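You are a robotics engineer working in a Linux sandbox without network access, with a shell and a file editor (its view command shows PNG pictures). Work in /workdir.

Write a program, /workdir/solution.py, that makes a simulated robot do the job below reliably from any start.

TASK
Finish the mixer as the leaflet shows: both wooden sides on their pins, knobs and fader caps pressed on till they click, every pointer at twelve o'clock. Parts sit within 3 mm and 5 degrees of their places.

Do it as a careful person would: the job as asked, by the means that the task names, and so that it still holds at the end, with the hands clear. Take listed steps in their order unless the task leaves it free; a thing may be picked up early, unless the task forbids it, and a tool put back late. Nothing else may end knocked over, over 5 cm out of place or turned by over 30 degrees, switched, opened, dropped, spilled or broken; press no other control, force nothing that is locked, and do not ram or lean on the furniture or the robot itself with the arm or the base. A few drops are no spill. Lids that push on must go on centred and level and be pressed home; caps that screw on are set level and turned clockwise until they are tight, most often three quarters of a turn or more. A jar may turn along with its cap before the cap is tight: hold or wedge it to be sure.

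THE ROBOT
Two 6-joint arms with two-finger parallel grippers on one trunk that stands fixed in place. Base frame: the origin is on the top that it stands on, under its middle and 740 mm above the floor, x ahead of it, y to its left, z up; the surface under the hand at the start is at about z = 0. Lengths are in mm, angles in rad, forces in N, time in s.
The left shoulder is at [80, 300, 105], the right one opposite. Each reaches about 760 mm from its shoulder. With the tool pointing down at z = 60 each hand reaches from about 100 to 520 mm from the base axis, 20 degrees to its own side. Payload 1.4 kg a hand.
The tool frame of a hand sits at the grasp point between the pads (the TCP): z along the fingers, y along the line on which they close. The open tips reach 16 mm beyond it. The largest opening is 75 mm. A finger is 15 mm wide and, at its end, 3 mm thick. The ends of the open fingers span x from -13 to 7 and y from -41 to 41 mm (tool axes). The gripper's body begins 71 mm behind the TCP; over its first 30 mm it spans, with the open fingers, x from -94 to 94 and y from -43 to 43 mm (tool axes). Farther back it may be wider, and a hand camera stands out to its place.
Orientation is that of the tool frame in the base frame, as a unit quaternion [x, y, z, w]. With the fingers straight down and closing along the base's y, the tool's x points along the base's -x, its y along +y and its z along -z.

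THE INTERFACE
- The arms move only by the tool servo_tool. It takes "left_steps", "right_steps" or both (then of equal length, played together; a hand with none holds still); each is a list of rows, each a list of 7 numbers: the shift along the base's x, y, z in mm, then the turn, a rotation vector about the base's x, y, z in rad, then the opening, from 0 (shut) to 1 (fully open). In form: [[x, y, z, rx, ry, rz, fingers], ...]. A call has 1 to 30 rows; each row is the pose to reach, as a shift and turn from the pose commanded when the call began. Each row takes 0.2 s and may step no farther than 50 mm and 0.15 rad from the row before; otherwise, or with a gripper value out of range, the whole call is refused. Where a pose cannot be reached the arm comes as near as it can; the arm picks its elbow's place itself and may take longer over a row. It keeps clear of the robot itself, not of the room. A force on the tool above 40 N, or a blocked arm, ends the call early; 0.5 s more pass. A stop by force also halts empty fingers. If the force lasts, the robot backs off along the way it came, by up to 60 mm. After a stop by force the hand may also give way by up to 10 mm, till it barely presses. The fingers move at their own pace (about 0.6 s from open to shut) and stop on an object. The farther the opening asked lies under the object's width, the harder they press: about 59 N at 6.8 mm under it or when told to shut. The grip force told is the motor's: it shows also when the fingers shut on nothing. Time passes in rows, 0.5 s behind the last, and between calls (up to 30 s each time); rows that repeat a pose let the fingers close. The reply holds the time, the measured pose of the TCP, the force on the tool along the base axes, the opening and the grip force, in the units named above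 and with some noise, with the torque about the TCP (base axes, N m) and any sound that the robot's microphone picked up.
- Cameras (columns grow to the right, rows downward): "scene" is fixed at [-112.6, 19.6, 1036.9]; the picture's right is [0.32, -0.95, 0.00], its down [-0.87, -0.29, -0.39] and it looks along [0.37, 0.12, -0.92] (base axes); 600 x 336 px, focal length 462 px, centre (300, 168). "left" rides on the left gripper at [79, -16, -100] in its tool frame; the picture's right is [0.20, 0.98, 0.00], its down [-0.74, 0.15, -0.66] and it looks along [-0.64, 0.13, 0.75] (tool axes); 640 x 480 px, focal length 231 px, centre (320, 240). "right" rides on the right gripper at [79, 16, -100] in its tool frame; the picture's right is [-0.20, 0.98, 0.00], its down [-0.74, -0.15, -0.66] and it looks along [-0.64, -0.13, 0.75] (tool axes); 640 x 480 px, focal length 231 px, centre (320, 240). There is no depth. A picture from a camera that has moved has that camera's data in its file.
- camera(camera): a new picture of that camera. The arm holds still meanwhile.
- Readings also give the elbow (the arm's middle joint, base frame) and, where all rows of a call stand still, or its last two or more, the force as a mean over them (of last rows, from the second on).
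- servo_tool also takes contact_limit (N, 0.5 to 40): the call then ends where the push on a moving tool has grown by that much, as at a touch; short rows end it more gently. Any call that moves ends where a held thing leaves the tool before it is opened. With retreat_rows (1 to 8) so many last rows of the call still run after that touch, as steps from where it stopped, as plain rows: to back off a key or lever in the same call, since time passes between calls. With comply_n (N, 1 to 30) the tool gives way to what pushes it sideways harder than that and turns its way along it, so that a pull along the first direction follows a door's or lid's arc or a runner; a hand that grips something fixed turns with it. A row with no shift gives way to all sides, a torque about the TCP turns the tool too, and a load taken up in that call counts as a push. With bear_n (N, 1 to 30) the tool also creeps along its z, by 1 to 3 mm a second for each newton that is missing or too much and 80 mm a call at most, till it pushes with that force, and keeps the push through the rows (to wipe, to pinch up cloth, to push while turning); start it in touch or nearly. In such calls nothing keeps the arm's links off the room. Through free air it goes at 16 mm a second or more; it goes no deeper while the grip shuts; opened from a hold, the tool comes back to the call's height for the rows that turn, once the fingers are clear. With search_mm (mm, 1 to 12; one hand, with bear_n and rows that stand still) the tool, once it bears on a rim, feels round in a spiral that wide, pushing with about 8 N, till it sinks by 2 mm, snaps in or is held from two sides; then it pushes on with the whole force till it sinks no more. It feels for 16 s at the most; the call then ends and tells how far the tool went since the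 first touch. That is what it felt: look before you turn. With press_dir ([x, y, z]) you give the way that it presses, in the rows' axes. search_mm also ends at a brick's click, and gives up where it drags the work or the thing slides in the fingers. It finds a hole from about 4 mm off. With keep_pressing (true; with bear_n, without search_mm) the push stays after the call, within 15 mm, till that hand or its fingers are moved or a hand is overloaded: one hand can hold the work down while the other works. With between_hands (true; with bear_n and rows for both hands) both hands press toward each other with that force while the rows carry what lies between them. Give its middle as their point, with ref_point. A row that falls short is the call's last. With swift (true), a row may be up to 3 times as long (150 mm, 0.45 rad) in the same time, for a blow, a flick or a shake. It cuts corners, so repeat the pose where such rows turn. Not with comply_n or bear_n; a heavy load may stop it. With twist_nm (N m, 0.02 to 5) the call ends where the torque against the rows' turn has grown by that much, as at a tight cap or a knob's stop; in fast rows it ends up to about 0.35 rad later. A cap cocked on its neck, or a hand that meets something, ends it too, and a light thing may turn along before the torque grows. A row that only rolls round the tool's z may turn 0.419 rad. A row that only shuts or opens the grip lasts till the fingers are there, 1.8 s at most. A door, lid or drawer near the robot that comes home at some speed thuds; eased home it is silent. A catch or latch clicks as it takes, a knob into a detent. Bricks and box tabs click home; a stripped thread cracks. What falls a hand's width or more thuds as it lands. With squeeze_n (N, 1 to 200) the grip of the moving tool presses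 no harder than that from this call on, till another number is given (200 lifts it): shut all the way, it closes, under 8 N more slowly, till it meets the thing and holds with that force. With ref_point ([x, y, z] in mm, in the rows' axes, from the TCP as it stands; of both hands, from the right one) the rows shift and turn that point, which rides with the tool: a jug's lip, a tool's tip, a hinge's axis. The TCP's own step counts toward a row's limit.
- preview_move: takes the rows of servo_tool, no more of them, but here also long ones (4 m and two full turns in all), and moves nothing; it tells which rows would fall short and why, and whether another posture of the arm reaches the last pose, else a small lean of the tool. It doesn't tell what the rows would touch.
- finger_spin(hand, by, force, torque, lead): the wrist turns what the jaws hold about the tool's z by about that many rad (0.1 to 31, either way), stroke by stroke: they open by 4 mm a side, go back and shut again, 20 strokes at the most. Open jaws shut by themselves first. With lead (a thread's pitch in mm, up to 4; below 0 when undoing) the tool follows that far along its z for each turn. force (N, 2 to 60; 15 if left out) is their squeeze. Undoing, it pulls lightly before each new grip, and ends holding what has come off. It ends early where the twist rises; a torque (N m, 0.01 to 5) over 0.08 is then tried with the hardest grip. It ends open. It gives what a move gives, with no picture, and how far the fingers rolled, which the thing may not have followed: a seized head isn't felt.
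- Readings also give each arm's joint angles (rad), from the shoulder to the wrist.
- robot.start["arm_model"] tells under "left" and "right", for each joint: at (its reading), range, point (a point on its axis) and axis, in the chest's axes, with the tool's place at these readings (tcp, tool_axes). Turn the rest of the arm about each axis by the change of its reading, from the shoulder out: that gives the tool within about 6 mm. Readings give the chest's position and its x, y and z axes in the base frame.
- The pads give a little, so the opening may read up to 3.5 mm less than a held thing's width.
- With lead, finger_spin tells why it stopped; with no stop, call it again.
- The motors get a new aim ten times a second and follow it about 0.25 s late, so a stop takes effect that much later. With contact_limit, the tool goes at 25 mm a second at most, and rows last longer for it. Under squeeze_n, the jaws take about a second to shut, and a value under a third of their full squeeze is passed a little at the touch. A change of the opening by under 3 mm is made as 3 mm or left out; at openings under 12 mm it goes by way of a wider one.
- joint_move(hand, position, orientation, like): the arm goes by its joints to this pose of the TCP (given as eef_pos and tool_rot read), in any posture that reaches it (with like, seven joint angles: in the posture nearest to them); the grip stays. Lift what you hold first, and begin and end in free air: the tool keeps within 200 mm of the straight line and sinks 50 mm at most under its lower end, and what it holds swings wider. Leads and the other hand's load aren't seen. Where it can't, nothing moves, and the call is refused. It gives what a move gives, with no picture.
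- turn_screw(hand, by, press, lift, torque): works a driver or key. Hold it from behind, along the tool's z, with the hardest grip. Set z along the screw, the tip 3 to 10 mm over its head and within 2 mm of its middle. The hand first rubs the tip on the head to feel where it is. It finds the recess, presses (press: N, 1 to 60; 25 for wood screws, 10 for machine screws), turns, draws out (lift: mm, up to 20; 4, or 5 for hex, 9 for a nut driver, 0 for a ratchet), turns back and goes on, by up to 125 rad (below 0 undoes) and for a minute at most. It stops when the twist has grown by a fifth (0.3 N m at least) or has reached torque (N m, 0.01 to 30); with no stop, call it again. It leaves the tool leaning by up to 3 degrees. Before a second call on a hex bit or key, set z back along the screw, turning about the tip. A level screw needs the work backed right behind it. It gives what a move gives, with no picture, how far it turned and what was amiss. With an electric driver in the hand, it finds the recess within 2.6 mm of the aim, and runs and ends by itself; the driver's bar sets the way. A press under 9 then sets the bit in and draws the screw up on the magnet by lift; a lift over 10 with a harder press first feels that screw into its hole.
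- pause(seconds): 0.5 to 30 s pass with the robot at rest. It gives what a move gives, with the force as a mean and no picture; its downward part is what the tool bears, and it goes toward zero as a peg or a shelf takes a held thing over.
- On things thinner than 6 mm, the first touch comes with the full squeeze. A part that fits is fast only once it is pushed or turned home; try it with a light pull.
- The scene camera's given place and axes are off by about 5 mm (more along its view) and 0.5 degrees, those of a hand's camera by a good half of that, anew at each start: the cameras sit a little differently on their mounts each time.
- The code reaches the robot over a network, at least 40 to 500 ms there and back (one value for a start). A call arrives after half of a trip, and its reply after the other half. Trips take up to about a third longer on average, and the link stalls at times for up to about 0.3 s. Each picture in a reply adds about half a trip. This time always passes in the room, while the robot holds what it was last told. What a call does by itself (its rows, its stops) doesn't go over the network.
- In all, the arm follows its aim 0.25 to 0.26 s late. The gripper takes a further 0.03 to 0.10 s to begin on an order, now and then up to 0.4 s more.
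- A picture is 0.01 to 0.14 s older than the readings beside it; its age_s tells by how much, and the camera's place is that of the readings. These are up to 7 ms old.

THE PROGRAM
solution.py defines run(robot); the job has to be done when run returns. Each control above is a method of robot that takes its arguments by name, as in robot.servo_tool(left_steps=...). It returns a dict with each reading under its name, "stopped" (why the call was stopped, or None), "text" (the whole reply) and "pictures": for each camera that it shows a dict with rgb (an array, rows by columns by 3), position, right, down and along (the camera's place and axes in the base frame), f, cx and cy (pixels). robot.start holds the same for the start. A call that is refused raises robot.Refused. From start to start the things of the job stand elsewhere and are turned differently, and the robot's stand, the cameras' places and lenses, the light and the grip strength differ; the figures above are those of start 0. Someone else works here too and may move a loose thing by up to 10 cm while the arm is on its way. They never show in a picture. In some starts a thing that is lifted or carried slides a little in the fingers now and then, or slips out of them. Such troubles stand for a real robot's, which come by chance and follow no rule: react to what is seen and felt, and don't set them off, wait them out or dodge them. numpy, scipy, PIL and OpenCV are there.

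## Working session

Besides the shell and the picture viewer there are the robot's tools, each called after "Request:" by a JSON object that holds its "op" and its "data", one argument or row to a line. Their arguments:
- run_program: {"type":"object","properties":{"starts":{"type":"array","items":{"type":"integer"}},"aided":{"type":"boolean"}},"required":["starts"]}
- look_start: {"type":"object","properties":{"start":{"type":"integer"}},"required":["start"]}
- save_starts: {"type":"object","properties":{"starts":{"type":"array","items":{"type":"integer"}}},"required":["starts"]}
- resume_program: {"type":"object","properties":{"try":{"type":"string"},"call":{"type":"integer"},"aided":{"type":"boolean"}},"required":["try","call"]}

Start 0 reads:
clock: 0.0
left_eef_pos: [395.3, 294.7, 123.7]
left_tool_rot: [0.0, 1.0, -0.004, -0.012]
left_wrist_force: [0.0, 0.0, 0.0]
left_torque: [-0.01, -0.04, 0.02]
left_opening: 75.0
left_grasp_force: 0.1
left_joint angles: [0.009, 0.443, 0.0, 1.29, 1.431, 1.56, 0.01]
left_elbow: [193.0, 299.1, 343.0]
right_eef_pos: [399.5, -295.2, 126.7]
right_tool_rot: [0.002, 1.0, 0.004, -0.01]
right_wrist_force: [1.4, -0.2, -0.1]
right_torque: [-0.01, 0.0, 0.0]
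right_opening: 75.0
right_grasp_force: 0.0
right_joint angles: [0.009, 0.463, 0.0, 1.251, 1.449, 1.562, 0.012]
right_elbow: [197.9, -299.0, 341.0]
chest position: [0.1, 0.1, 105.0]
chest axes: [[1.0, 0.0, 0.0], [0.0, 1.0, 0.0], [0.0, 0.0, 1.0]]
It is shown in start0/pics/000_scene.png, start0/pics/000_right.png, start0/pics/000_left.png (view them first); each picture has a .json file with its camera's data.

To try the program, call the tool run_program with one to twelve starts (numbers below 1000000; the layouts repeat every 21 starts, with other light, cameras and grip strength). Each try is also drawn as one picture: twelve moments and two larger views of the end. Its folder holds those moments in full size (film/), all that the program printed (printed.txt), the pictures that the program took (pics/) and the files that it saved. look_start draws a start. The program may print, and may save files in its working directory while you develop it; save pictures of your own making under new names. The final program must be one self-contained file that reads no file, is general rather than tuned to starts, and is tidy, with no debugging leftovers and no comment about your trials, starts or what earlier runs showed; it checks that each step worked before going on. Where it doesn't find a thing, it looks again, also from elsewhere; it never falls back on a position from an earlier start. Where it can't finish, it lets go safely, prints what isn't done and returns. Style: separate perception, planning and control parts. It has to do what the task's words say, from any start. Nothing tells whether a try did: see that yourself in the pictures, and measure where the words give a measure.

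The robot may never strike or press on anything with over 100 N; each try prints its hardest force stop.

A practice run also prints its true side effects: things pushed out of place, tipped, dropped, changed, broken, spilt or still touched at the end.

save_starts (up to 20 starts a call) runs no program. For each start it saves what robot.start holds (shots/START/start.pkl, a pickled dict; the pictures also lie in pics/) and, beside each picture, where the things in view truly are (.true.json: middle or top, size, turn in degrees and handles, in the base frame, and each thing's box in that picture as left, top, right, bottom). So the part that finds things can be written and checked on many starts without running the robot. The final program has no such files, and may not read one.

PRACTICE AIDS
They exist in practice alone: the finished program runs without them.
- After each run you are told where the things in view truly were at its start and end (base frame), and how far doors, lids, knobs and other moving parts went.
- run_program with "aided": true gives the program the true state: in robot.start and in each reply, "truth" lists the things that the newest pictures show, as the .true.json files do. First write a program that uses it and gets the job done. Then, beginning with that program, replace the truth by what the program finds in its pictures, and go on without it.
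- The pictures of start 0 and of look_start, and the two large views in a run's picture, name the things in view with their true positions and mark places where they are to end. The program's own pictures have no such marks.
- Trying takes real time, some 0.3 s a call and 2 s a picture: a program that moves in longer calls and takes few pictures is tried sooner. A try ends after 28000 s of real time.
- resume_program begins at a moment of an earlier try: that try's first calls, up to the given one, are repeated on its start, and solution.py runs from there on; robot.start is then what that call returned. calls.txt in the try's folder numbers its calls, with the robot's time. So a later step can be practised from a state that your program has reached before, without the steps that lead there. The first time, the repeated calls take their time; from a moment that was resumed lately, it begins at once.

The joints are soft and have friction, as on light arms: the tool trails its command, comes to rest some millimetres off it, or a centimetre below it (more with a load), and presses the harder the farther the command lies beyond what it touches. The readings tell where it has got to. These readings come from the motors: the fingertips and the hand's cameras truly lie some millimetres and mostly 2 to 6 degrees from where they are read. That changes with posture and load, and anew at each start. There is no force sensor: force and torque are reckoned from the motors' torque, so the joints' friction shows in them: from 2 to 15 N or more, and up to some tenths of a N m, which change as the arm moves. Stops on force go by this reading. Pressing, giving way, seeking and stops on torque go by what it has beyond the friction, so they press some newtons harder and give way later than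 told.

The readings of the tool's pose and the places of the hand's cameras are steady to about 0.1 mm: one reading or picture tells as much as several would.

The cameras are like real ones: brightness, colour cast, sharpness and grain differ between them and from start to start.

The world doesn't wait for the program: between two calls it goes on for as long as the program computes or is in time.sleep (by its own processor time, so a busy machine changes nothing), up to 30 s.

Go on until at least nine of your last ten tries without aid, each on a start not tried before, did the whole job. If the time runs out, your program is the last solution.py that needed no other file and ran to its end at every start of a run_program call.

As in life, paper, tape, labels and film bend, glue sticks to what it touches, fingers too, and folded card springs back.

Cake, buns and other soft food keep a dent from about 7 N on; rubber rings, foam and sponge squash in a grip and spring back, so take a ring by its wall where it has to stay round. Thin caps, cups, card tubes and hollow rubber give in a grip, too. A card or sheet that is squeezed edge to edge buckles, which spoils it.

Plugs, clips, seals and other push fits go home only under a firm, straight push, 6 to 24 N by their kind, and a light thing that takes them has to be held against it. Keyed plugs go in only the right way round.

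```bash
cd /workdir; ls -laR . | head -50; cat start0/pics/*.json; nproc; free -g; python3 -c "import cv2, scipy, numpy; print(cv2.__version__, scipy.__version__, numpy.__version__)"
```

```text
.:
total 16
drwxr-xr-x  4 agent agent 4096 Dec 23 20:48 .
drwxr-xr-x 22 root  root  4096 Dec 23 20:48 ..
drwxr-xr-x  2 agent agent 4096 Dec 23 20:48 pics
drwxr-xr-x  3 agent agent 4096 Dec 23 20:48 start0

./pics:
total 8
drwxr-xr-x 2 agent agent 4096 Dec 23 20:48 .
drwxr-xr-x 4 agent agent 4096 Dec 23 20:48 ..

./start0:
total 12
drwxr-xr-x 3 agent agent 4096 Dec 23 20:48 .
drwxr-xr-x 4 agent agent 4096 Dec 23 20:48 ..
drwxr-xr-x 2 agent agent 4096 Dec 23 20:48 pics

./start0/pics:
total 1184
drwxr-xr-x 2 agent agent   4096 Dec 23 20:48 .
drwxr-xr-x 3 agent agent   4096 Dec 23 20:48 ..
-rw-r--r-- 1 agent agent    193 Jan  1  1970 000_left.json
-rw-r--r-- 1 agent agent 457515 Jan  1  1970 000_left.png
-rw-r--r-- 1 agent agent    197 Jan  1  1970 000_right.json
-rw-r--r-- 1 agent agent 420838 Jan  1  1970 000_right.png
-rw-r--r-- 1 agent agent    193 Jan  1  1970 000_scene.json
-rw-r--r-- 1 agent agent 310062 Jan  1  1970 000_scene.png
{"position": [318.7, 279.3, 225.8], "right": [-0.2049, 0.9788, -0.0046], "down": [0.7541, 0.1608, 0.6369], "along": [0.624, 0.127, -0.771], "f": 231.1, "cx": 320.0, "cy": 240.0, "age_s": 0.016}{"position": [323.1, -279.7, 229.8], "right": [0.2047, 0.9788, 0.0039], "down": [0.7524, -0.1598, 0.6391], "along": [0.6262, -0.1279, -0.7691], "f": 231.1, "cx": 320.0, "cy": 240.0, "age_s": 0.041}{"position": [-112.6, 19.6, 1036.9], "right": [0.3172, -0.9484, 0.0], "down": [-0.8728, -0.292, -0.391], "along": [0.3708, 0.124, -0.9204], "f": 461.6, "cx": 300.0, "cy": 168.0, "age_s": 0.051}2
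               total        used        free      shared  buff/cache   available
Mem:               3           0           3           0           0           3
Swap:              0           0           0
4.12.0 1.16.1 2.3.5
```

View /workdir/start0/pics/000_scene.png

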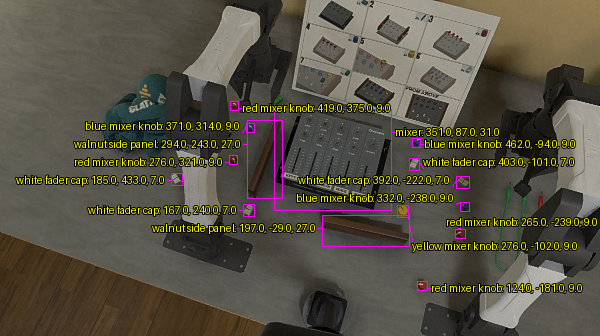

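View /workdir/start0/pics/000_right.png

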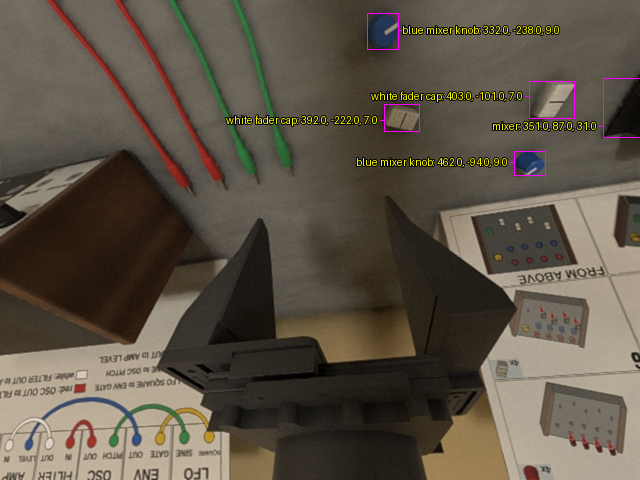

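View /workdir/start0/pics/000_left.png

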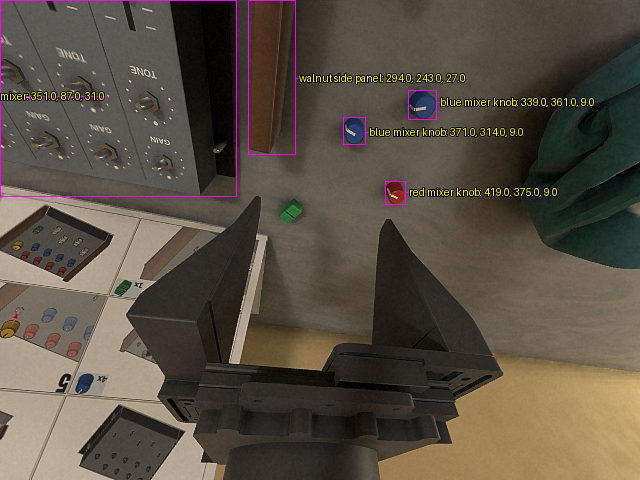

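Request:
{"op": "save_starts", "data": {
  "starts": [0,1,2,3,4,5,6,7,8,9,10,11,12,13,14,15,16,17,18,19]
}}

```text
shots/0: start.pkl, pics/000_scene.true.json, pics/000_right.true.json, pics/000_left.true.json
shots/1: start.pkl, pics/000_scene.true.json, pics/000_right.true.json, pics/000_left.true.json
shots/2: start.pkl, pics/000_scene.true.json, pics/000_right.true.json, pics/000_left.true.json
shots/3: start.pkl, pics/000_scene.true.json, pics/000_right.true.json, pics/000_left.true.json
shots/4: start.pkl, pics/000_scene.true.json, pics/000_right.true.json, pics/000_left.true.json
shots/5: start.pkl, pics/000_scene.true.json, pics/000_right.true.json, pics/000_left.true.json
shots/6: start.pkl, pics/000_scene.true.json, pics/000_right.true.json, pics/000_left.true.json
shots/7: start.pkl, pics/000_scene.true.json, pics/000_right.true.json, pics/000_left.true.json
shots/8: start.pkl, pics/000_scene.true.json, pics/000_right.true.json, pics/000_left.true.json
shots/9: start.pkl, pics/000_scene.true.json, pics/000_right.true.json, pics/000_left.true.json
shots/10: start.pkl, pics/000_scene.true.json, pics/000_right.true.json, pics/000_left.true.json
shots/11: start.pkl, pics/000_scene.true.json, pics/000_right.true.json, pics/000_left.true.json
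shots/12: start.pkl, pics/000_scene.true.json, pics/000_right.true.json, pics/000_left.true.json
shots/13: start.pkl, pics/000_scene.true.json, pics/000_right.true.json, pics/000_left.true.json
shots/14: start.pkl, pics/000_scene.true.json, pics/000_right.true.json, pics/000_left.true.json
shots/15: start.pkl, pics/000_scene.true.json, pics/000_right.true.json, pics/000_left.true.json
shots/16: start.pkl, pics/000_scene.true.json, pics/000_right.true.json, pics/000_left.true.json
shots/17: start.pkl, pics/000_scene.true.json, pics/000_right.true.json, pics/000_left.true.json
shots/18: start.pkl, pics/000_scene.true.json, pics/000_right.true.json, pics/000_left.true.json
shots/19: start.pkl, pics/000_scene.true.json, pics/000_right.true.json, pics/000_left.true.json
```

```bash
cd /workdir; ls -R shots/0; cat shots/0/pics/000_scene.true.json; echo; cat shots/0/pics/000_left.true.json; python3 -c "
import pickle
d=pickle.load(open('shots/0/start.pkl','rb'))
for k,v in d.items():
    if k=='pictures':
        for c,p in v.items(): print(c,{a:(b.shape if a=='rgb' else b) for a,b in p.items()})
    else: print(k,repr(v))
"
```

```text
shots/0:
pics
start.pkl

shots/0/pics:
000_left.json
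000_left.png
000_left.true.json
000_right.json
000_right.png
000_right.true.json
000_scene.json
000_scene.png
000_scene.true.json
{"time_s": 0.0, "things": [{"name": "mixer", "centre": [351.0, 87.0, 31.0], "size": [245.0, 190.0, 61.0], "yaw": -89.0, "tilt": 0, "foot_top_z": [0.0, 61.0], "box": [274, 109, 391, 210]}, {"name": "walnut side panel", "centre": [294.0, 243.0, 27.0], "size": [16.0, 190.0, 54.0], "yaw": -90.0, "tilt": 0, "foot_top_z": [0.0, 54.0], "box": [247, 120, 282, 198]}, {"name": "walnut side panel", "centre": [197.0, -29.0, 27.0], "size": [16.0, 190.0, 54.0], "yaw": -175.0, "tilt": 0, "foot_top_z": [0.0, 54.0], "box": [322, 215, 409, 246]}, {"name": "red mixer knob", "centre": [276.0, 321.0, 9.0], "size": [17.0, 17.0, 18.0], "yaw": 143.0, "tilt": 0, "foot_top_z": [0.0, 18.0], "box": [229, 155, 237, 164]}, {"name": "red mixer knob", "centre": [265.0, -239.0, 9.0], "size": [17.0, 17.0, 18.0], "yaw": 38.0, "tilt": 0, "foot_top_z": [0.0, 18.0], "box": [455, 229, 465, 238]}, {"name": "red mixer knob", "centre": [419.0, 375.0, 9.0], "size": [17.0, 17.0, 18.0], "yaw": 169.0, "tilt": 0, "foot_top_z": [0.0, 18.0], "box": [230, 101, 238, 110]}, {"name": "red mixer knob", "centre": [124.0, -181.0, 9.0], "size": [17.0, 17.0, 18.0], "yaw": 9.0, "tilt": 0, "foot_top_z": [0.0, 18.0], "box": [417, 281, 427, 290]}, {"name": "blue mixer knob", "centre": [339.0, 361.0, 9.0], "size": [17.0, 17.0, 18.0], "yaw": -157.0, "tilt": 0, "foot_top_z": [0.0, 18.0]}, {"name": "blue mixer knob", "centre": [462.0, -94.0, 9.0], "size": [17.0, 17.0, 18.0], "yaw": -134.0, "tilt": 0, "foot_top_z": [0.0, 18.0], "box": [412, 138, 420, 147]}, {"name": "blue mixer knob", "centre": [332.0, -238.0, 9.0], "size": [17.0, 17.0, 18.0], "yaw": 19.0, "tilt": 0, "foot_top_z": [0.0, 18.0], "box": [460, 202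, 469, 211]}, {"name": "blue mixer knob", "centre": [371.0, 314.0, 9.0], "size": [17.0, 17.0, 18.0], "yaw": 164.0, "tilt": 0, "foot_top_z": [0.0, 18.0], "box": [246, 123, 254, 132]}, {"name": "yellow mixer knob", "centre": [276.0, -102.0, 9.0], "size": [23.0, 23.0, 18.0], "yaw": -39.0, "tilt": 0, "foot_top_z": [0.0, 18.0], "box": [397, 205, 408, 217]}, {"name": "white fader cap", "centre": [185.0, 433.0, 7.0], "size": [14.0, 24.0, 14.0], "yaw": 145.0, "tilt": 0, "foot_top_z": [0.0, 14.0], "box": [171, 173, 182, 185]}, {"name": "white fader cap", "centre": [392.0, -222.0, 7.0], "size": [14.0, 24.0, 14.0], "yaw": 157.0, "tilt": 0, "foot_top_z": [0.0, 14.0], "box": [456, 176, 469, 188]}, {"name": "white fader cap", "centre": [167.0, 240.0, 7.0], "size": [14.0, 24.0, 14.0], "yaw": -101.0, "tilt": 0, "foot_top_z": [0.0, 14.0], "box": [243, 204, 254, 216]}, {"name": "white fader cap", "centre": [403.0, -101.0, 7.0], "size": [14.0, 24.0, 14.0], "yaw": 80.0, "tilt": 0, "foot_top_z": [0.0, 14.0], "box": [409, 158, 419, 170]}]}
{"time_s": 0.0, "things": [{"name": "mixer", "centre": [351.0, 87.0, 31.0], "size": [245.0, 190.0, 61.0], "yaw": -89.0, "tilt": 0, "foot_top_z": [0.0, 61.0], "box": [0, 0, 236, 196]}, {"name": "walnut side panel", "centre": [294.0, 243.0, 27.0], "size": [16.0, 190.0, 54.0], "yaw": -90.0, "tilt": 0, "foot_top_z": [0.0, 54.0], "box": [248, 0, 295, 154]}, {"name": "walnut side panel", "centre": [197.0, -29.0, 27.0], "size": [16.0, 190.0, 54.0], "yaw": -175.0, "tilt": 0, "foot_top_z": [0.0, 54.0]}, {"name": "red mixer knob", "centre": [276.0, 321.0, 9.0], "size": [17.0, 17.0, 18.0], "yaw": 143.0, "tilt": 0, "foot_top_z": [0.0, 18.0]}, {"name": "red mixer knob", "centre": [265.0, -239.0, 9.0], "size": [17.0, 17.0, 18.0], "yaw": 38.0, "tilt": 0, "foot_top_z": [0.0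, 18.0]}, {"name": "red mixer knob", "centre": [419.0, 375.0, 9.0], "size": [17.0, 17.0, 18.0], "yaw": 169.0, "tilt": 0, "foot_top_z": [0.0, 18.0], "box": [385, 181, 405, 204]}, {"name": "red mixer knob", "centre": [124.0, -181.0, 9.0], "size": [17.0, 17.0, 18.0], "yaw": 9.0, "tilt": 0, "foot_top_z": [0.0, 18.0]}, {"name": "blue mixer knob", "centre": [339.0, 361.0, 9.0], "size": [17.0, 17.0, 18.0], "yaw": -157.0, "tilt": 0, "foot_top_z": [0.0, 18.0], "box": [408, 90, 436, 119]}, {"name": "blue mixer knob", "centre": [462.0, -94.0, 9.0], "size": [17.0, 17.0, 18.0], "yaw": -134.0, "tilt": 0, "foot_top_z": [0.0, 18.0]}, {"name": "blue mixer knob", "centre": [332.0, -238.0, 9.0], "size": [17.0, 17.0, 18.0], "yaw": 19.0, "tilt": 0, "foot_top_z": [0.0, 18.0]}, {"name": "blue mixer knob", "centre": [371.0, 314.0, 9.0], "size": [17.0, 17.0, 18.0], "yaw": 164.0, "tilt": 0, "foot_top_z": [0.0, 18.0], "box": [343, 117, 365, 144]}, {"name": "yellow mixer knob", "centre": [276.0, -102.0, 9.0], "size": [23.0, 23.0, 18.0], "yaw": -39.0, "tilt": 0, "foot_top_z": [0.0, 18.0]}, {"name": "white fader cap", "centre": [185.0, 433.0, 7.0], "size": [14.0, 24.0, 14.0], "yaw": 145.0, "tilt": 0, "foot_top_z": [0.0, 14.0]}, {"name": "white fader cap", "centre": [392.0, -222.0, 7.0], "size": [14.0, 24.0, 14.0], "yaw": 157.0, "tilt": 0, "foot_top_z": [0.0, 14.0]}, {"name": "white fader cap", "centre": [167.0, 240.0, 7.0], "size": [14.0, 24.0, 14.0], "yaw": -101.0, "tilt": 0, "foot_top_z": [0.0, 14.0]}, {"name": "white fader cap", "centre": [403.0, -101.0, 7.0], "size": [14.0, 24.0, 14.0], "yaw": 80.0, "tilt": 0, "foot_top_z": [0.0, 14.0]}]}stopped None
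text 'clock: 0.0\nleft_eef_pos: [395.3, 294.7, 123.7]\nleft_tool_rot: [0.0, 1.0, -0.004, -0.012]\nleft_wrist_force: [0.0, 0.0, 0.0]\nleft_torque: [-0.01, -0.04, 0.02]\nleft_opening: 75.0\nleft_grasp_force: 0.1\nleft_joint angles: [0.009, 0.443, 0.0, 1.29, 1.431, 1.56, 0.01]\nleft_elbow: [193.0, 299.1, 343.0]\nright_eef_pos: [399.5, -295.2, 126.7]\nright_tool_rot: [0.002, 1.0, 0.004, -0.01]\nright_wrist_force: [1.4, -0.2, -0.1]\nright_torque: [-0.01, 0.0, 0.0]\nright_opening: 75.0\nright_grasp_force: 0.0\nright_joint angles: [0.009, 0.463, 0.0, 1.251, 1.449, 1.562, 0.012]\nright_elbow: [197.9, -299.0, 341.0]\nchest position: [0.1, 0.1, 105.0]\nchest axes: [[1.0, 0.0, 0.0], [0.0, 1.0, 0.0], [0.0, 0.0, 1.0]]'
clock 0.0
left_eef_pos [395.3, 294.7, 123.7]
left_tool_rot [0.0, 1.0, -0.004, -0.012]
left_wrist_force [0.0, 0.0, 0.0]
left_torque [-0.01, -0.04, 0.02]
left_opening 75.0
left_grasp_force 0.1
left_joint angles [0.009, 0.443, 0.0, 1.29, 1.431, 1.56, 0.01]
left_elbow [193.0, 299.1, 343.0]
right_eef_pos [399.5, -295.2, 126.7]
right_tool_rot [0.002, 1.0, 0.004, -0.01]
right_wrist_force [1.4, -0.2, -0.1]
right_torque [-0.01, 0.0, 0.0]
right_opening 75.0
right_grasp_force 0.0
right_joint angles [0.009, 0.463, 0.0, 1.251, 1.449, 1.562, 0.012]
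right_elbow [197.9, -299.0, 341.0]
chest position [0.1, 0.1, 105.0]
chest axes [[1.0, 0.0, 0.0], [0.0, 1.0, 0.0], [0.0, 0.0, 1.0]]
scene {'position': array([-112.6,   19.6, 1036.9]), 'right': array([ 0.3172, -0.9484,  0.    ]), 'down': array([-0.8728, -0.292 , -0.391 ]), 'along': array([ 0.3708,  0.124 , -0.9204]), 'f': 461.6, 'cx': 300.0, 'cy': 168.0, 'age_s': 0.051, 'rgb': (336, 600, 3)}
right {'position': array([ 323.1, -279.7,  229.8]), 'right': array([0.2047, 0.9788, 0.0039]), 'down': array([ 0.7524, -0.1598,  0.6391]), 'along': array([ 0.6262, -0.1279, -0.7691]), 'f': 231.1, 'cx': 320.0, 'cy': 240.0, 'age_s': 0.041, 'rgb': (480, 640, 3)}
left {'position': array([318.7, 279.3, 225.8]), 'right': array([-0.2049,  0.9788, -0.0046]), 'down': array([0.7541, 0.1608, 0.6369]), 'along': array([ 0.624,  0.127, -0.771]), 'f': 231.1, 'cx': 320.0, 'cy': 240.0, 'age_s': 0.016, 'rgb': (480, 640, 3)}
arm_model {'left': {'at': [0.00925, 0.44366, 0.0, 1.29067, 1.43082, 1.56102, 0.00977], 'range': [[-2.58309, 3.01942], [-1.53589, 2.05949], [0.0, 0.0], [0.03491, 3.05433], [-1.53589, 1.53589], [0.03491, 3.10669], [-2.05949, 2.05949]], 'point': [[60.0, 300.0, -40.9], [80.0, 299.8, 0.0], [80.0, 299.8, 0.0], [193.3, 298.7, 238.5], [444.8, 296.4, 257.8], [482.6, 296.1, 182.9], [442.2, 296.1, 148.5]], 'axis': [[0.0, 0.0, -1.0], [0.0092, 1.0, 0.0], [0.0, 0.0, 0.0], [0.0092, 1.0, 0.0], [0.0092, 1.0, 0.0], [0.9997, -0.0092, -0.0235], [0.0236, 0.0095, 0.9997]], 'slides': [False, False, False, False, False, False, False], 'tcp': [395.2, 294.9, 18.6], 'tool_axes': [[-0.9997, -0.0005, 0.0236], [-0.0007, 1.0, -0.0095], [-0.0236, -0.0095, -0.9997]]}, 'right': {'at': [0.00873, 0.46164, 0.0, 1.2514, 1.44915, 1.56207, 0.01152], 'range': [[-2.58309, 3.01942], [-1.53589, 2.05949], [0.0, 0.0], [0.03491, 3.05433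], [-1.53589, 1.53589], [0.03491, 3.10669], [-2.05949, 2.05949]], 'point': [[60.0, -300.0, -40.9], [80.0, -299.8, 0.0], [80.0, -299.8, 0.0], [197.6, -298.8, 236.4], [448.6, -296.6, 261.1], [486.6, -296.3, 186.3], [446.4, -296.3, 151.8]], 'axis': [[0.0, 0.0, 1.0], [-0.0087, 1.0, 0.0], [0.0, 0.0, 0.0], [-0.0087, 1.0, 0.0], [-0.0087, 1.0, 0.0], [-0.9998, -0.0087, 0.0206], [-0.0206, 0.0086, -0.9998]], 'slides': [False, False, False, False, False, False, False], 'tcp': [399.7, -295.1, 21.7], 'tool_axes': [[-0.9998, 0.0028, 0.0207], [0.003, 1.0, 0.0085], [-0.0206, 0.0086, -0.9998]]}}
```

Request:
{"op": "save_starts", "data": {
  "starts": [20,21,22,23,24,25,26,27,28,29,30,31,32,33,34,35,36,37,38,39]
}}

```text
shots/20: start.pkl, pics/000_scene.true.json, pics/000_right.true.json, pics/000_left.true.json
shots/21: start.pkl, pics/000_scene.true.json, pics/000_right.true.json, pics/000_left.true.json
shots/22: start.pkl, pics/000_scene.true.json, pics/000_right.true.json, pics/000_left.true.json
shots/23: start.pkl, pics/000_scene.true.json, pics/000_right.true.json, pics/000_left.true.json
shots/24: start.pkl, pics/000_scene.true.json, pics/000_right.true.json, pics/000_left.true.json
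shots/25: start.pkl, pics/000_scene.true.json, pics/000_right.true.json, pics/000_left.true.json
shots/26: start.pkl, pics/000_scene.true.json, pics/000_right.true.json, pics/000_left.true.json
shots/27: start.pkl, pics/000_scene.true.json, pics/000_right.true.json, pics/000_left.true.json
shots/28: start.pkl, pics/000_scene.true.json, pics/000_right.true.json, pics/000_left.true.json
shots/29: start.pkl, pics/000_scene.true.json, pics/000_right.true.json, pics/000_left.true.json
shots/30: start.pkl, pics/000_scene.true.json, pics/000_right.true.json, pics/000_left.true.json
shots/31: start.pkl, pics/000_scene.true.json, pics/000_right.true.json, pics/000_left.true.json
shots/32: start.pkl, pics/000_scene.true.json, pics/000_right.true.json, pics/000_left.true.json
shots/33: start.pkl, pics/000_scene.true.json, pics/000_right.true.json, pics/000_left.true.json
shots/34: start.pkl, pics/000_scene.true.json, pics/000_right.true.json, pics/000_left.true.json
shots/35: start.pkl, pics/000_scene.true.json, pics/000_right.true.json, pics/000_left.true.json
shots/36: start.pkl, pics/000_scene.true.json, pics/000_right.true.json, pics/000_left.true.json
shots/37: start.pkl, pics/000_scene.true.json, pics/000_right.true.json, pics/000_left.true.json
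shots/38: start.pkl, pics/000_scene.true.json, pics/000_right.true.json, pics/000_left.true.json
shots/39: start.pkl, pics/000_scene.true.json, pics/000_right.true.json, pics/000_left.true.json
```

```bash
cd /workdir; mkdir -p tmp; cat > tmp/montage.py <<'E'
import pickle,sys,numpy as np
from PIL import Image, ImageDraw
def load(s): return pickle.load(open(f'/workdir/shots/{s}/start.pkl','rb'))
if __name__=='__main__':
    for k,rng in enumerate([range(0,12),range(12,24)]):
        W=Image.new('RGB',(1800,336*4))
        for i,s in enumerate(rng):
            im=Image.fromarray(load(s)['pictures']['scene']['rgb']); ImageDraw.Draw(im).text((5,5),str(s),fill=(255,255,0))
            W.paste(im,((i%3)*600,(i//3)*336))
        W.save(f'/workdir/tmp/m{k}.png')
    Image.fromarray(load(0)['pictures']['scene']['rgb']).crop((150,0,510,310)).resize((1440,1240),Image.LANCZOS).save('/workdir/tmp/s0.png')
E
python3 tmp/montage.py
```

```text
(no output)
```

View /workdir/tmp/m0.png

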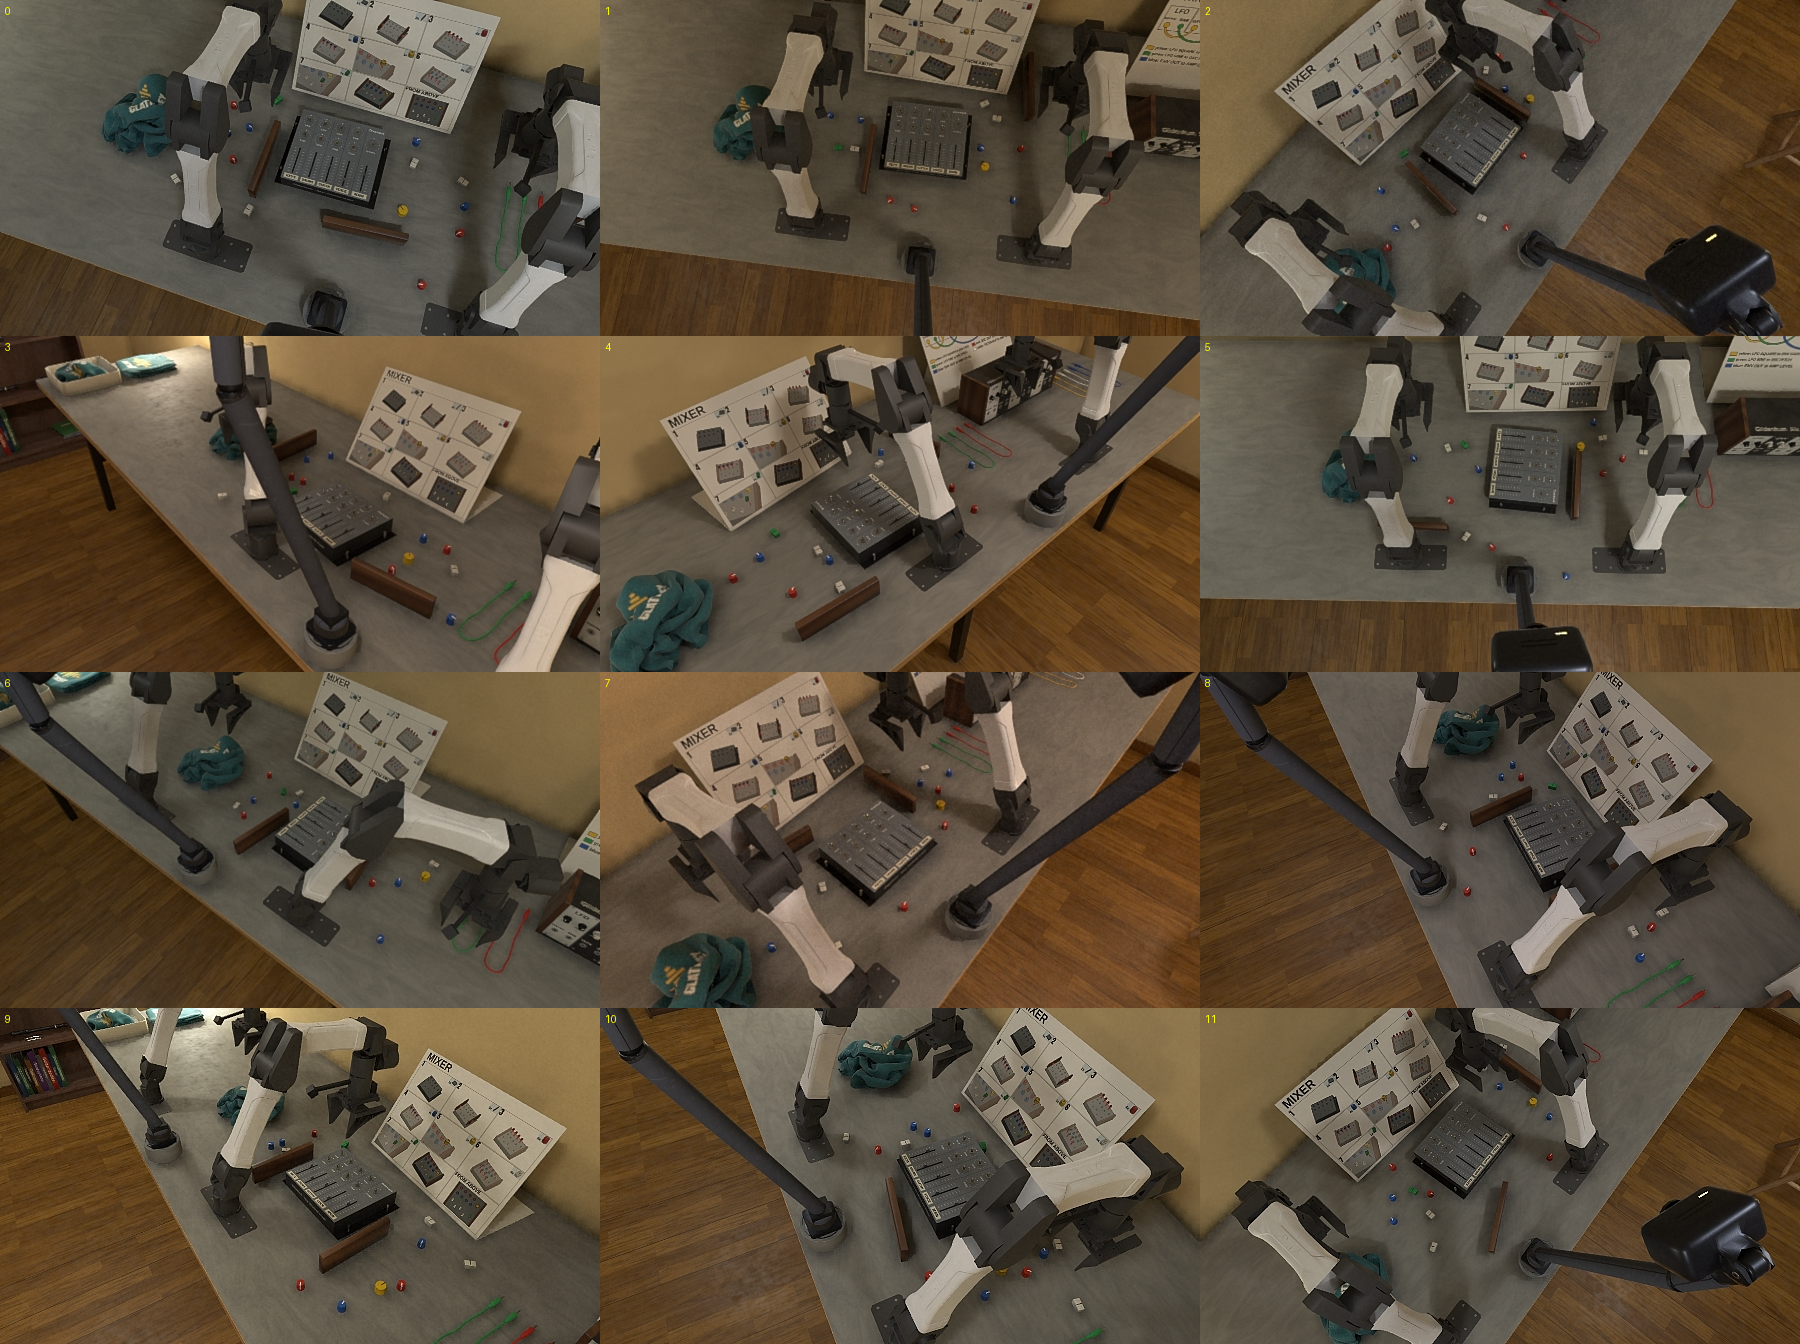

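View /workdir/tmp/m1.png

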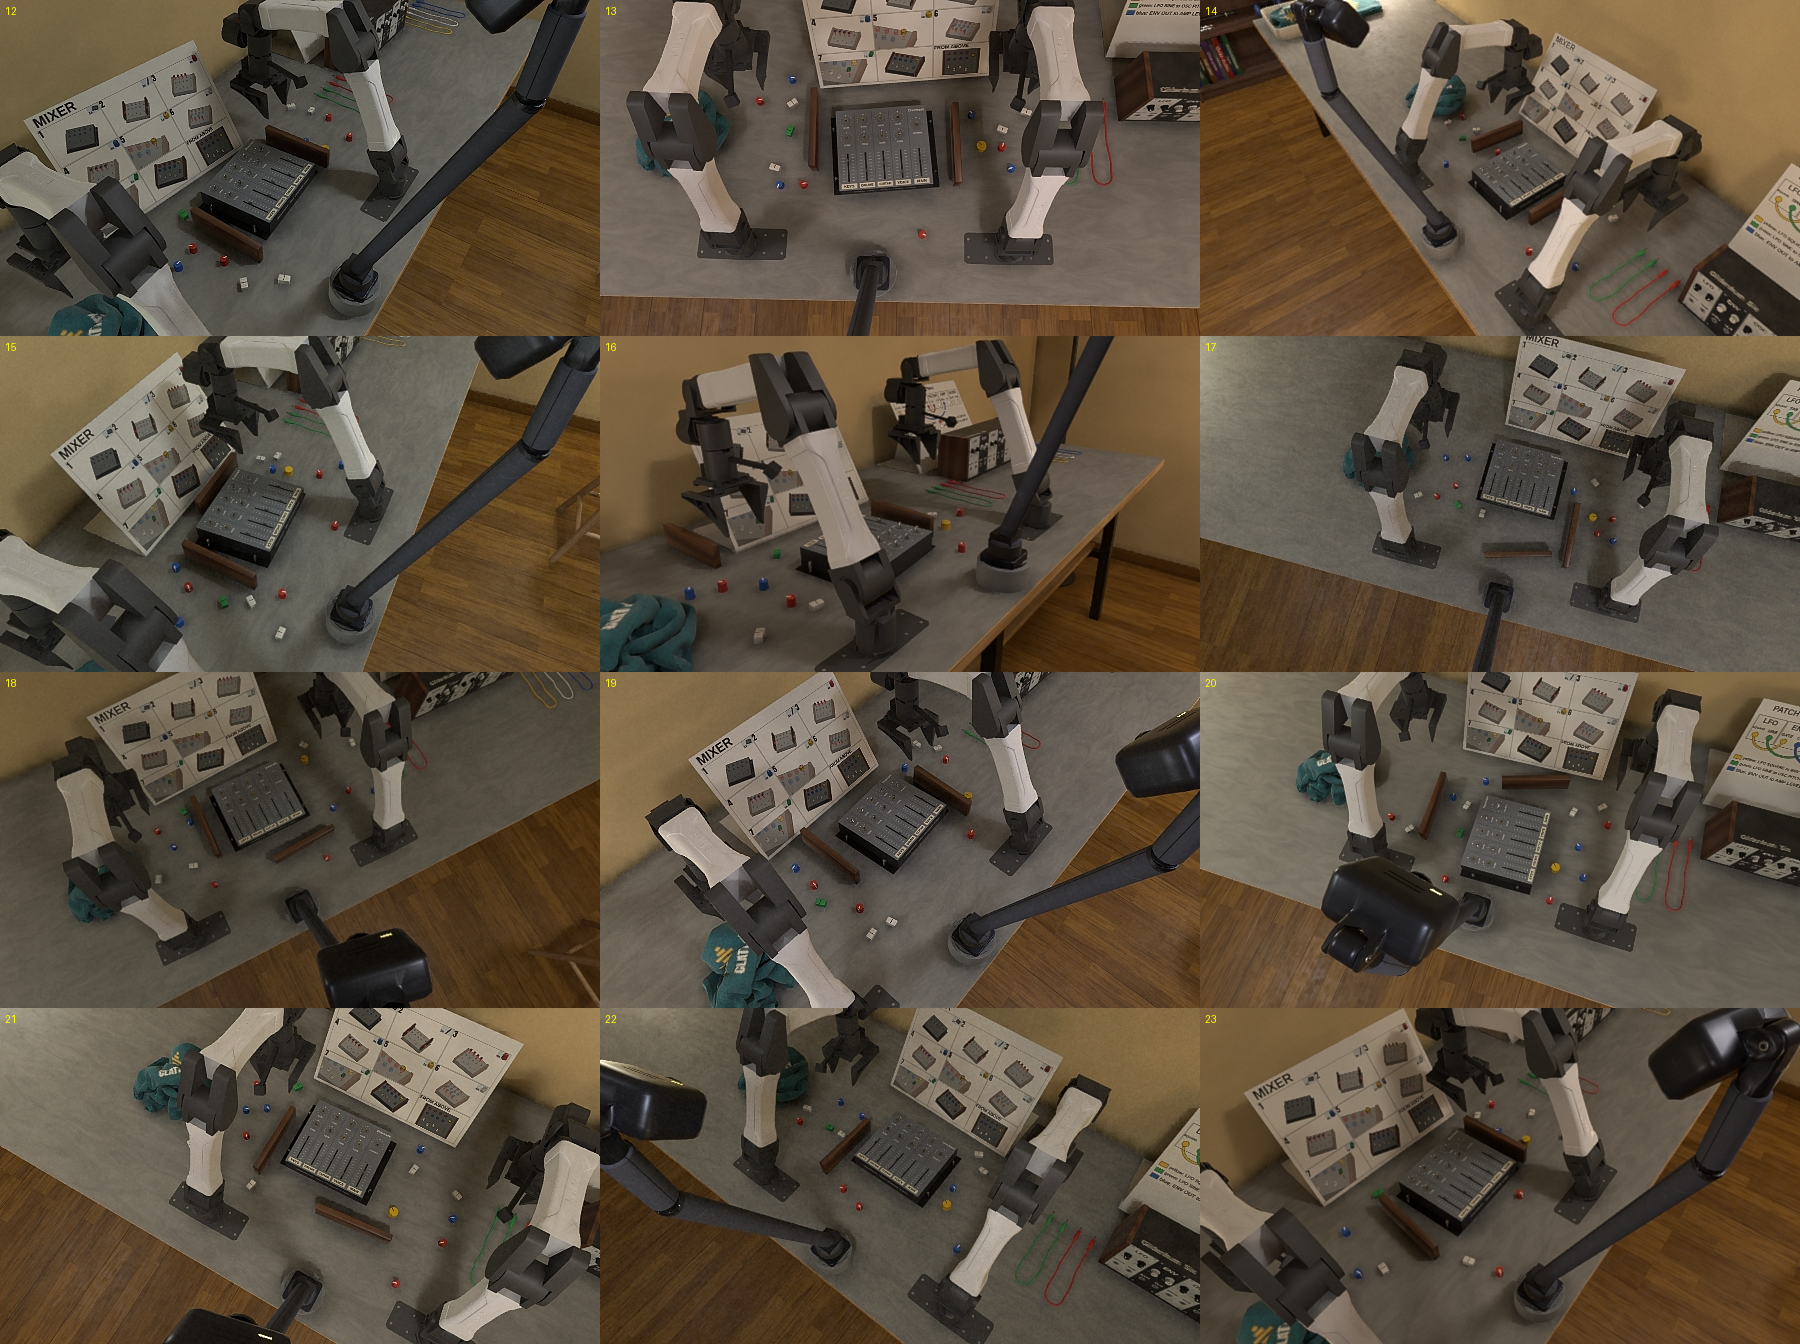

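View /workdir/tmp/s0.png

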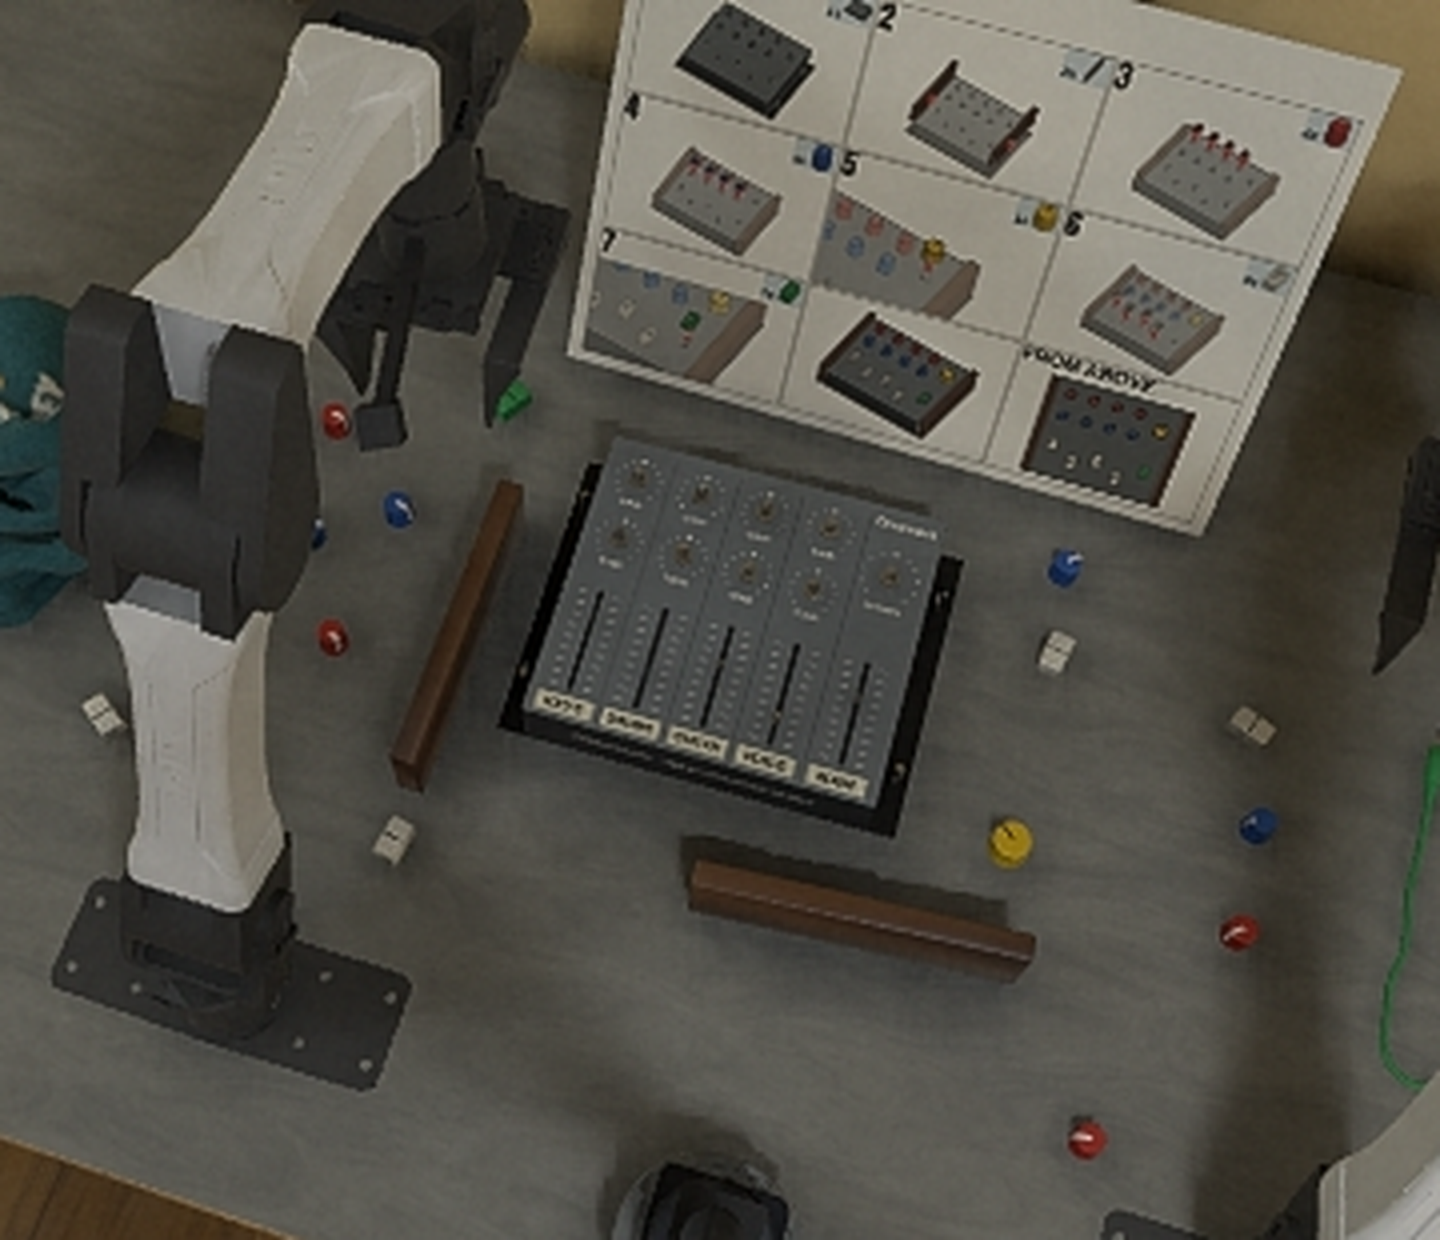

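```bash
cd /workdir; cat > tmp/tab.py <<'E'
import json,pickle,numpy as np
for s in range(0,40):
    th={}
    for c in ['scene','left','right']:
        for t in json.load(open(f'shots/{s}/pics/000_{c}.true.json'))['things']:
            th[(t['name'],tuple(t['centre']))]=t
    d=pickle.load(open(f'shots/{s}/start.pkl','rb'))
    m=[t for t in th.values() if t['name']=='mixer']
    sp=[t for t in th.values() if 'side' in t['name']]
    print(s,len(th),[(t['centre'][:2],t['yaw'],t['size']) for t in m],[(t['centre'][:2],t['yaw'],t['tilt']) for t in sp], round(d['pictures']['left']['f']),round(d['pictures']['right']['f']),round(d['pictures']['scene']['f']), d['left_eef_pos'],d['right_eef_pos'], set(t['name'] for t in th.values())-{'mixer','walnut side panel','red mixer knob','blue mixer knob','yellow mixer knob','white fader cap'}, set(t['tilt'] for t in th.values()))
E
python3 tmp/tab.py
```

```text
0 16 [([351.0, 87.0], -89.0, [245.0, 190.0, 61.0])] [([294.0, 243.0], -90.0, 0), ([197.0, -29.0], -175.0, 0)] 231 231 462 [395.3, 294.7, 123.7] [399.5, -295.2, 126.7] set() {0}
1 16 [([327.0, 20.0], -90.0, [245.0, 190.0, 61.0])] [([252.0, 171.0], -91.0, 0), ([518.0, -253.0], 94.0, 0)] 231 231 396 [395.2, 295.8, 106.8] [398.5, -294.1, 127.4] {'green fader cap'} {0}
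2 16 [([321.0, -134.0], -89.0, [245.0, 190.0, 61.0])] [([321.0, 39.0], -98.0, 0), ([325.0, -283.0], -89.0, 0)] 231 231 388 [397.0, 295.2, 112.2] [396.2, -295.7, 119.2] {'green fader cap'} {0}
3 16 [([256.0, 265.0], -93.0, [245.0, 190.0, 61.0])] [([408.0, 624.0], 93.0, 0), ([183.0, 15.0], 13.0, 0)] 231 231 462 [188.9, 630.1, 114.4] [386.2, -219.3, 123.2] set() {0}
4 16 [([279.0, 365.0], -1.0, [245.0, 190.0, 61.0])] [([101.0, 569.0], -4.0, 0), ([435.0, 64.0], 100.0, 0)] 231 231 419 [398.1, 295.1, 110.4] [306.1, -295.9, 124.1] {'green fader cap'} {0}
5 16 [([317.0, -17.0], 175.0, [245.0, 190.0, 61.0])] [([142.0, 291.0], 178.0, 0), ([264.0, -158.0], -94.0, 0)] 231 231 399 [396.2, 295.1, 113.4] [397.2, -295.2, 119.5] set() {0}
6 16 [([288.0, -211.0], 176.0, [245.0, 190.0, 61.0])] [([194.0, -60.0], 80.0, 0), ([286.0, -347.0], -86.0, 0)] 231 231 395 [398.2, 294.8, 112.9] [189.2, -629.3, 116.2] {'green fader cap'} {0}
7 16 [([276.0, -11.0], -93.0, [245.0, 190.0, 61.0])] [([450.0, 153.0], -10.0, 0), ([382.0, -182.0], -94.0, 0)] 231 231 412 [397.7, 295.2, 112.5] [396.7, -295.3, 119.1] set() {0}
8 16 [([341.0, -28.0], -94.0, [245.0, 190.0, 61.0])] [([267.0, 130.0], 92.0, 0), ([325.0, -183.0], -89.0, 0)] 231 231 413 [396.5, 295.4, 113.0] [399.0, -294.9, 119.6] {'green fader cap'} {0}Traceback (most recent call last):
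  File "/workdir/tmp/tab.py", line 10, in <module>
    print(s,len(th),[(t['centre'][:2],t['yaw'],t['size']) for t in m],[(t['centre'][:2],t['yaw'],t['tilt']) for t in sp], round(d['pictures']['left']['f']),round(d['pictures']['right']['f']),round(d['pictures']['scene']['f']), d['left_eef_pos'],d['right_eef_pos'], set(t['name'] for t in th.values())-{'mixer','walnut side panel','red mixer knob','blue mixer knob','yellow mixer knob','white fader cap'}, set(t['tilt'] for t in th.values()))
                                                                                                                                                                                                                                                                                                                                                                                                                     ~~~^^^^^^^^^^^^^^^^^^^^^^^^^^^^^^^^
  File "/workdir/tmp/tab.py", line 10, in <genexpr>
    print(s,len(th),[(t['centre'][:2],t['yaw'],t['size']) for t in m],[(t['centre'][:2],t['yaw'],t['tilt']) for t in sp], round(d['pictures']['left']['f']),round(d['pictures']['right']['f']),round(d['pictures']['scene']['f']), d['left_eef_pos'],d['right_eef_pos'], set(t['name'] for t in th.values())-{'mixer','walnut side panel','red mixer knob','blue mixer knob','yellow mixer knob','white fader cap'}, set(t['tilt'] for t in th.values()))
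                                                                                                                                                                                                                                                                                                                                                                                                                         ~^^^^^^^^
KeyError: 'tilt'
```

Request:
{"op": "look_start", "data": {
  "start": 5
}}

```text
clock: 0.0
left_eef_pos: [396.2, 295.1, 113.4]
left_tool_rot: [0.0, 1.0, -0.004, -0.01]
left_wrist_force: [-0.4, -0.4, -0.1]
left_torque: [0.0, 0.01, 0.03]
left_opening: 74.9
left_grasp_force: 0.1
left_joint angles: [0.009, 0.442, 0.0, 1.333, 1.388, 1.562, 0.01]
left_elbow: [193.2, 298.9, 344.0]
right_eef_pos: [397.2, -295.2, 119.5]
right_tool_rot: [0.001, 1.0, 0.004, -0.015]
right_wrist_force: [-1.1, 0.6, 0.1]
right_torque: [0.01, 0.0, -0.02]
right_opening: 74.9
right_grasp_force: 0.1
right_joint angles: [0.009, 0.457, 0.0, 1.288, 1.426, 1.562, 0.01]
right_elbow: [197.1, -298.9, 342.1]
chest position: [0.1, -0.1, 105.0]
chest axes: [[1.0, 0.0, 0.0], [0.0, 1.0, 0.0], [0.0, 0.0, 1.0]]
pictures: runs/003_start5/pics/000_scene.png, runs/003_start5/pics/000_right.png, runs/003_start5/pics/000_left.png
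```

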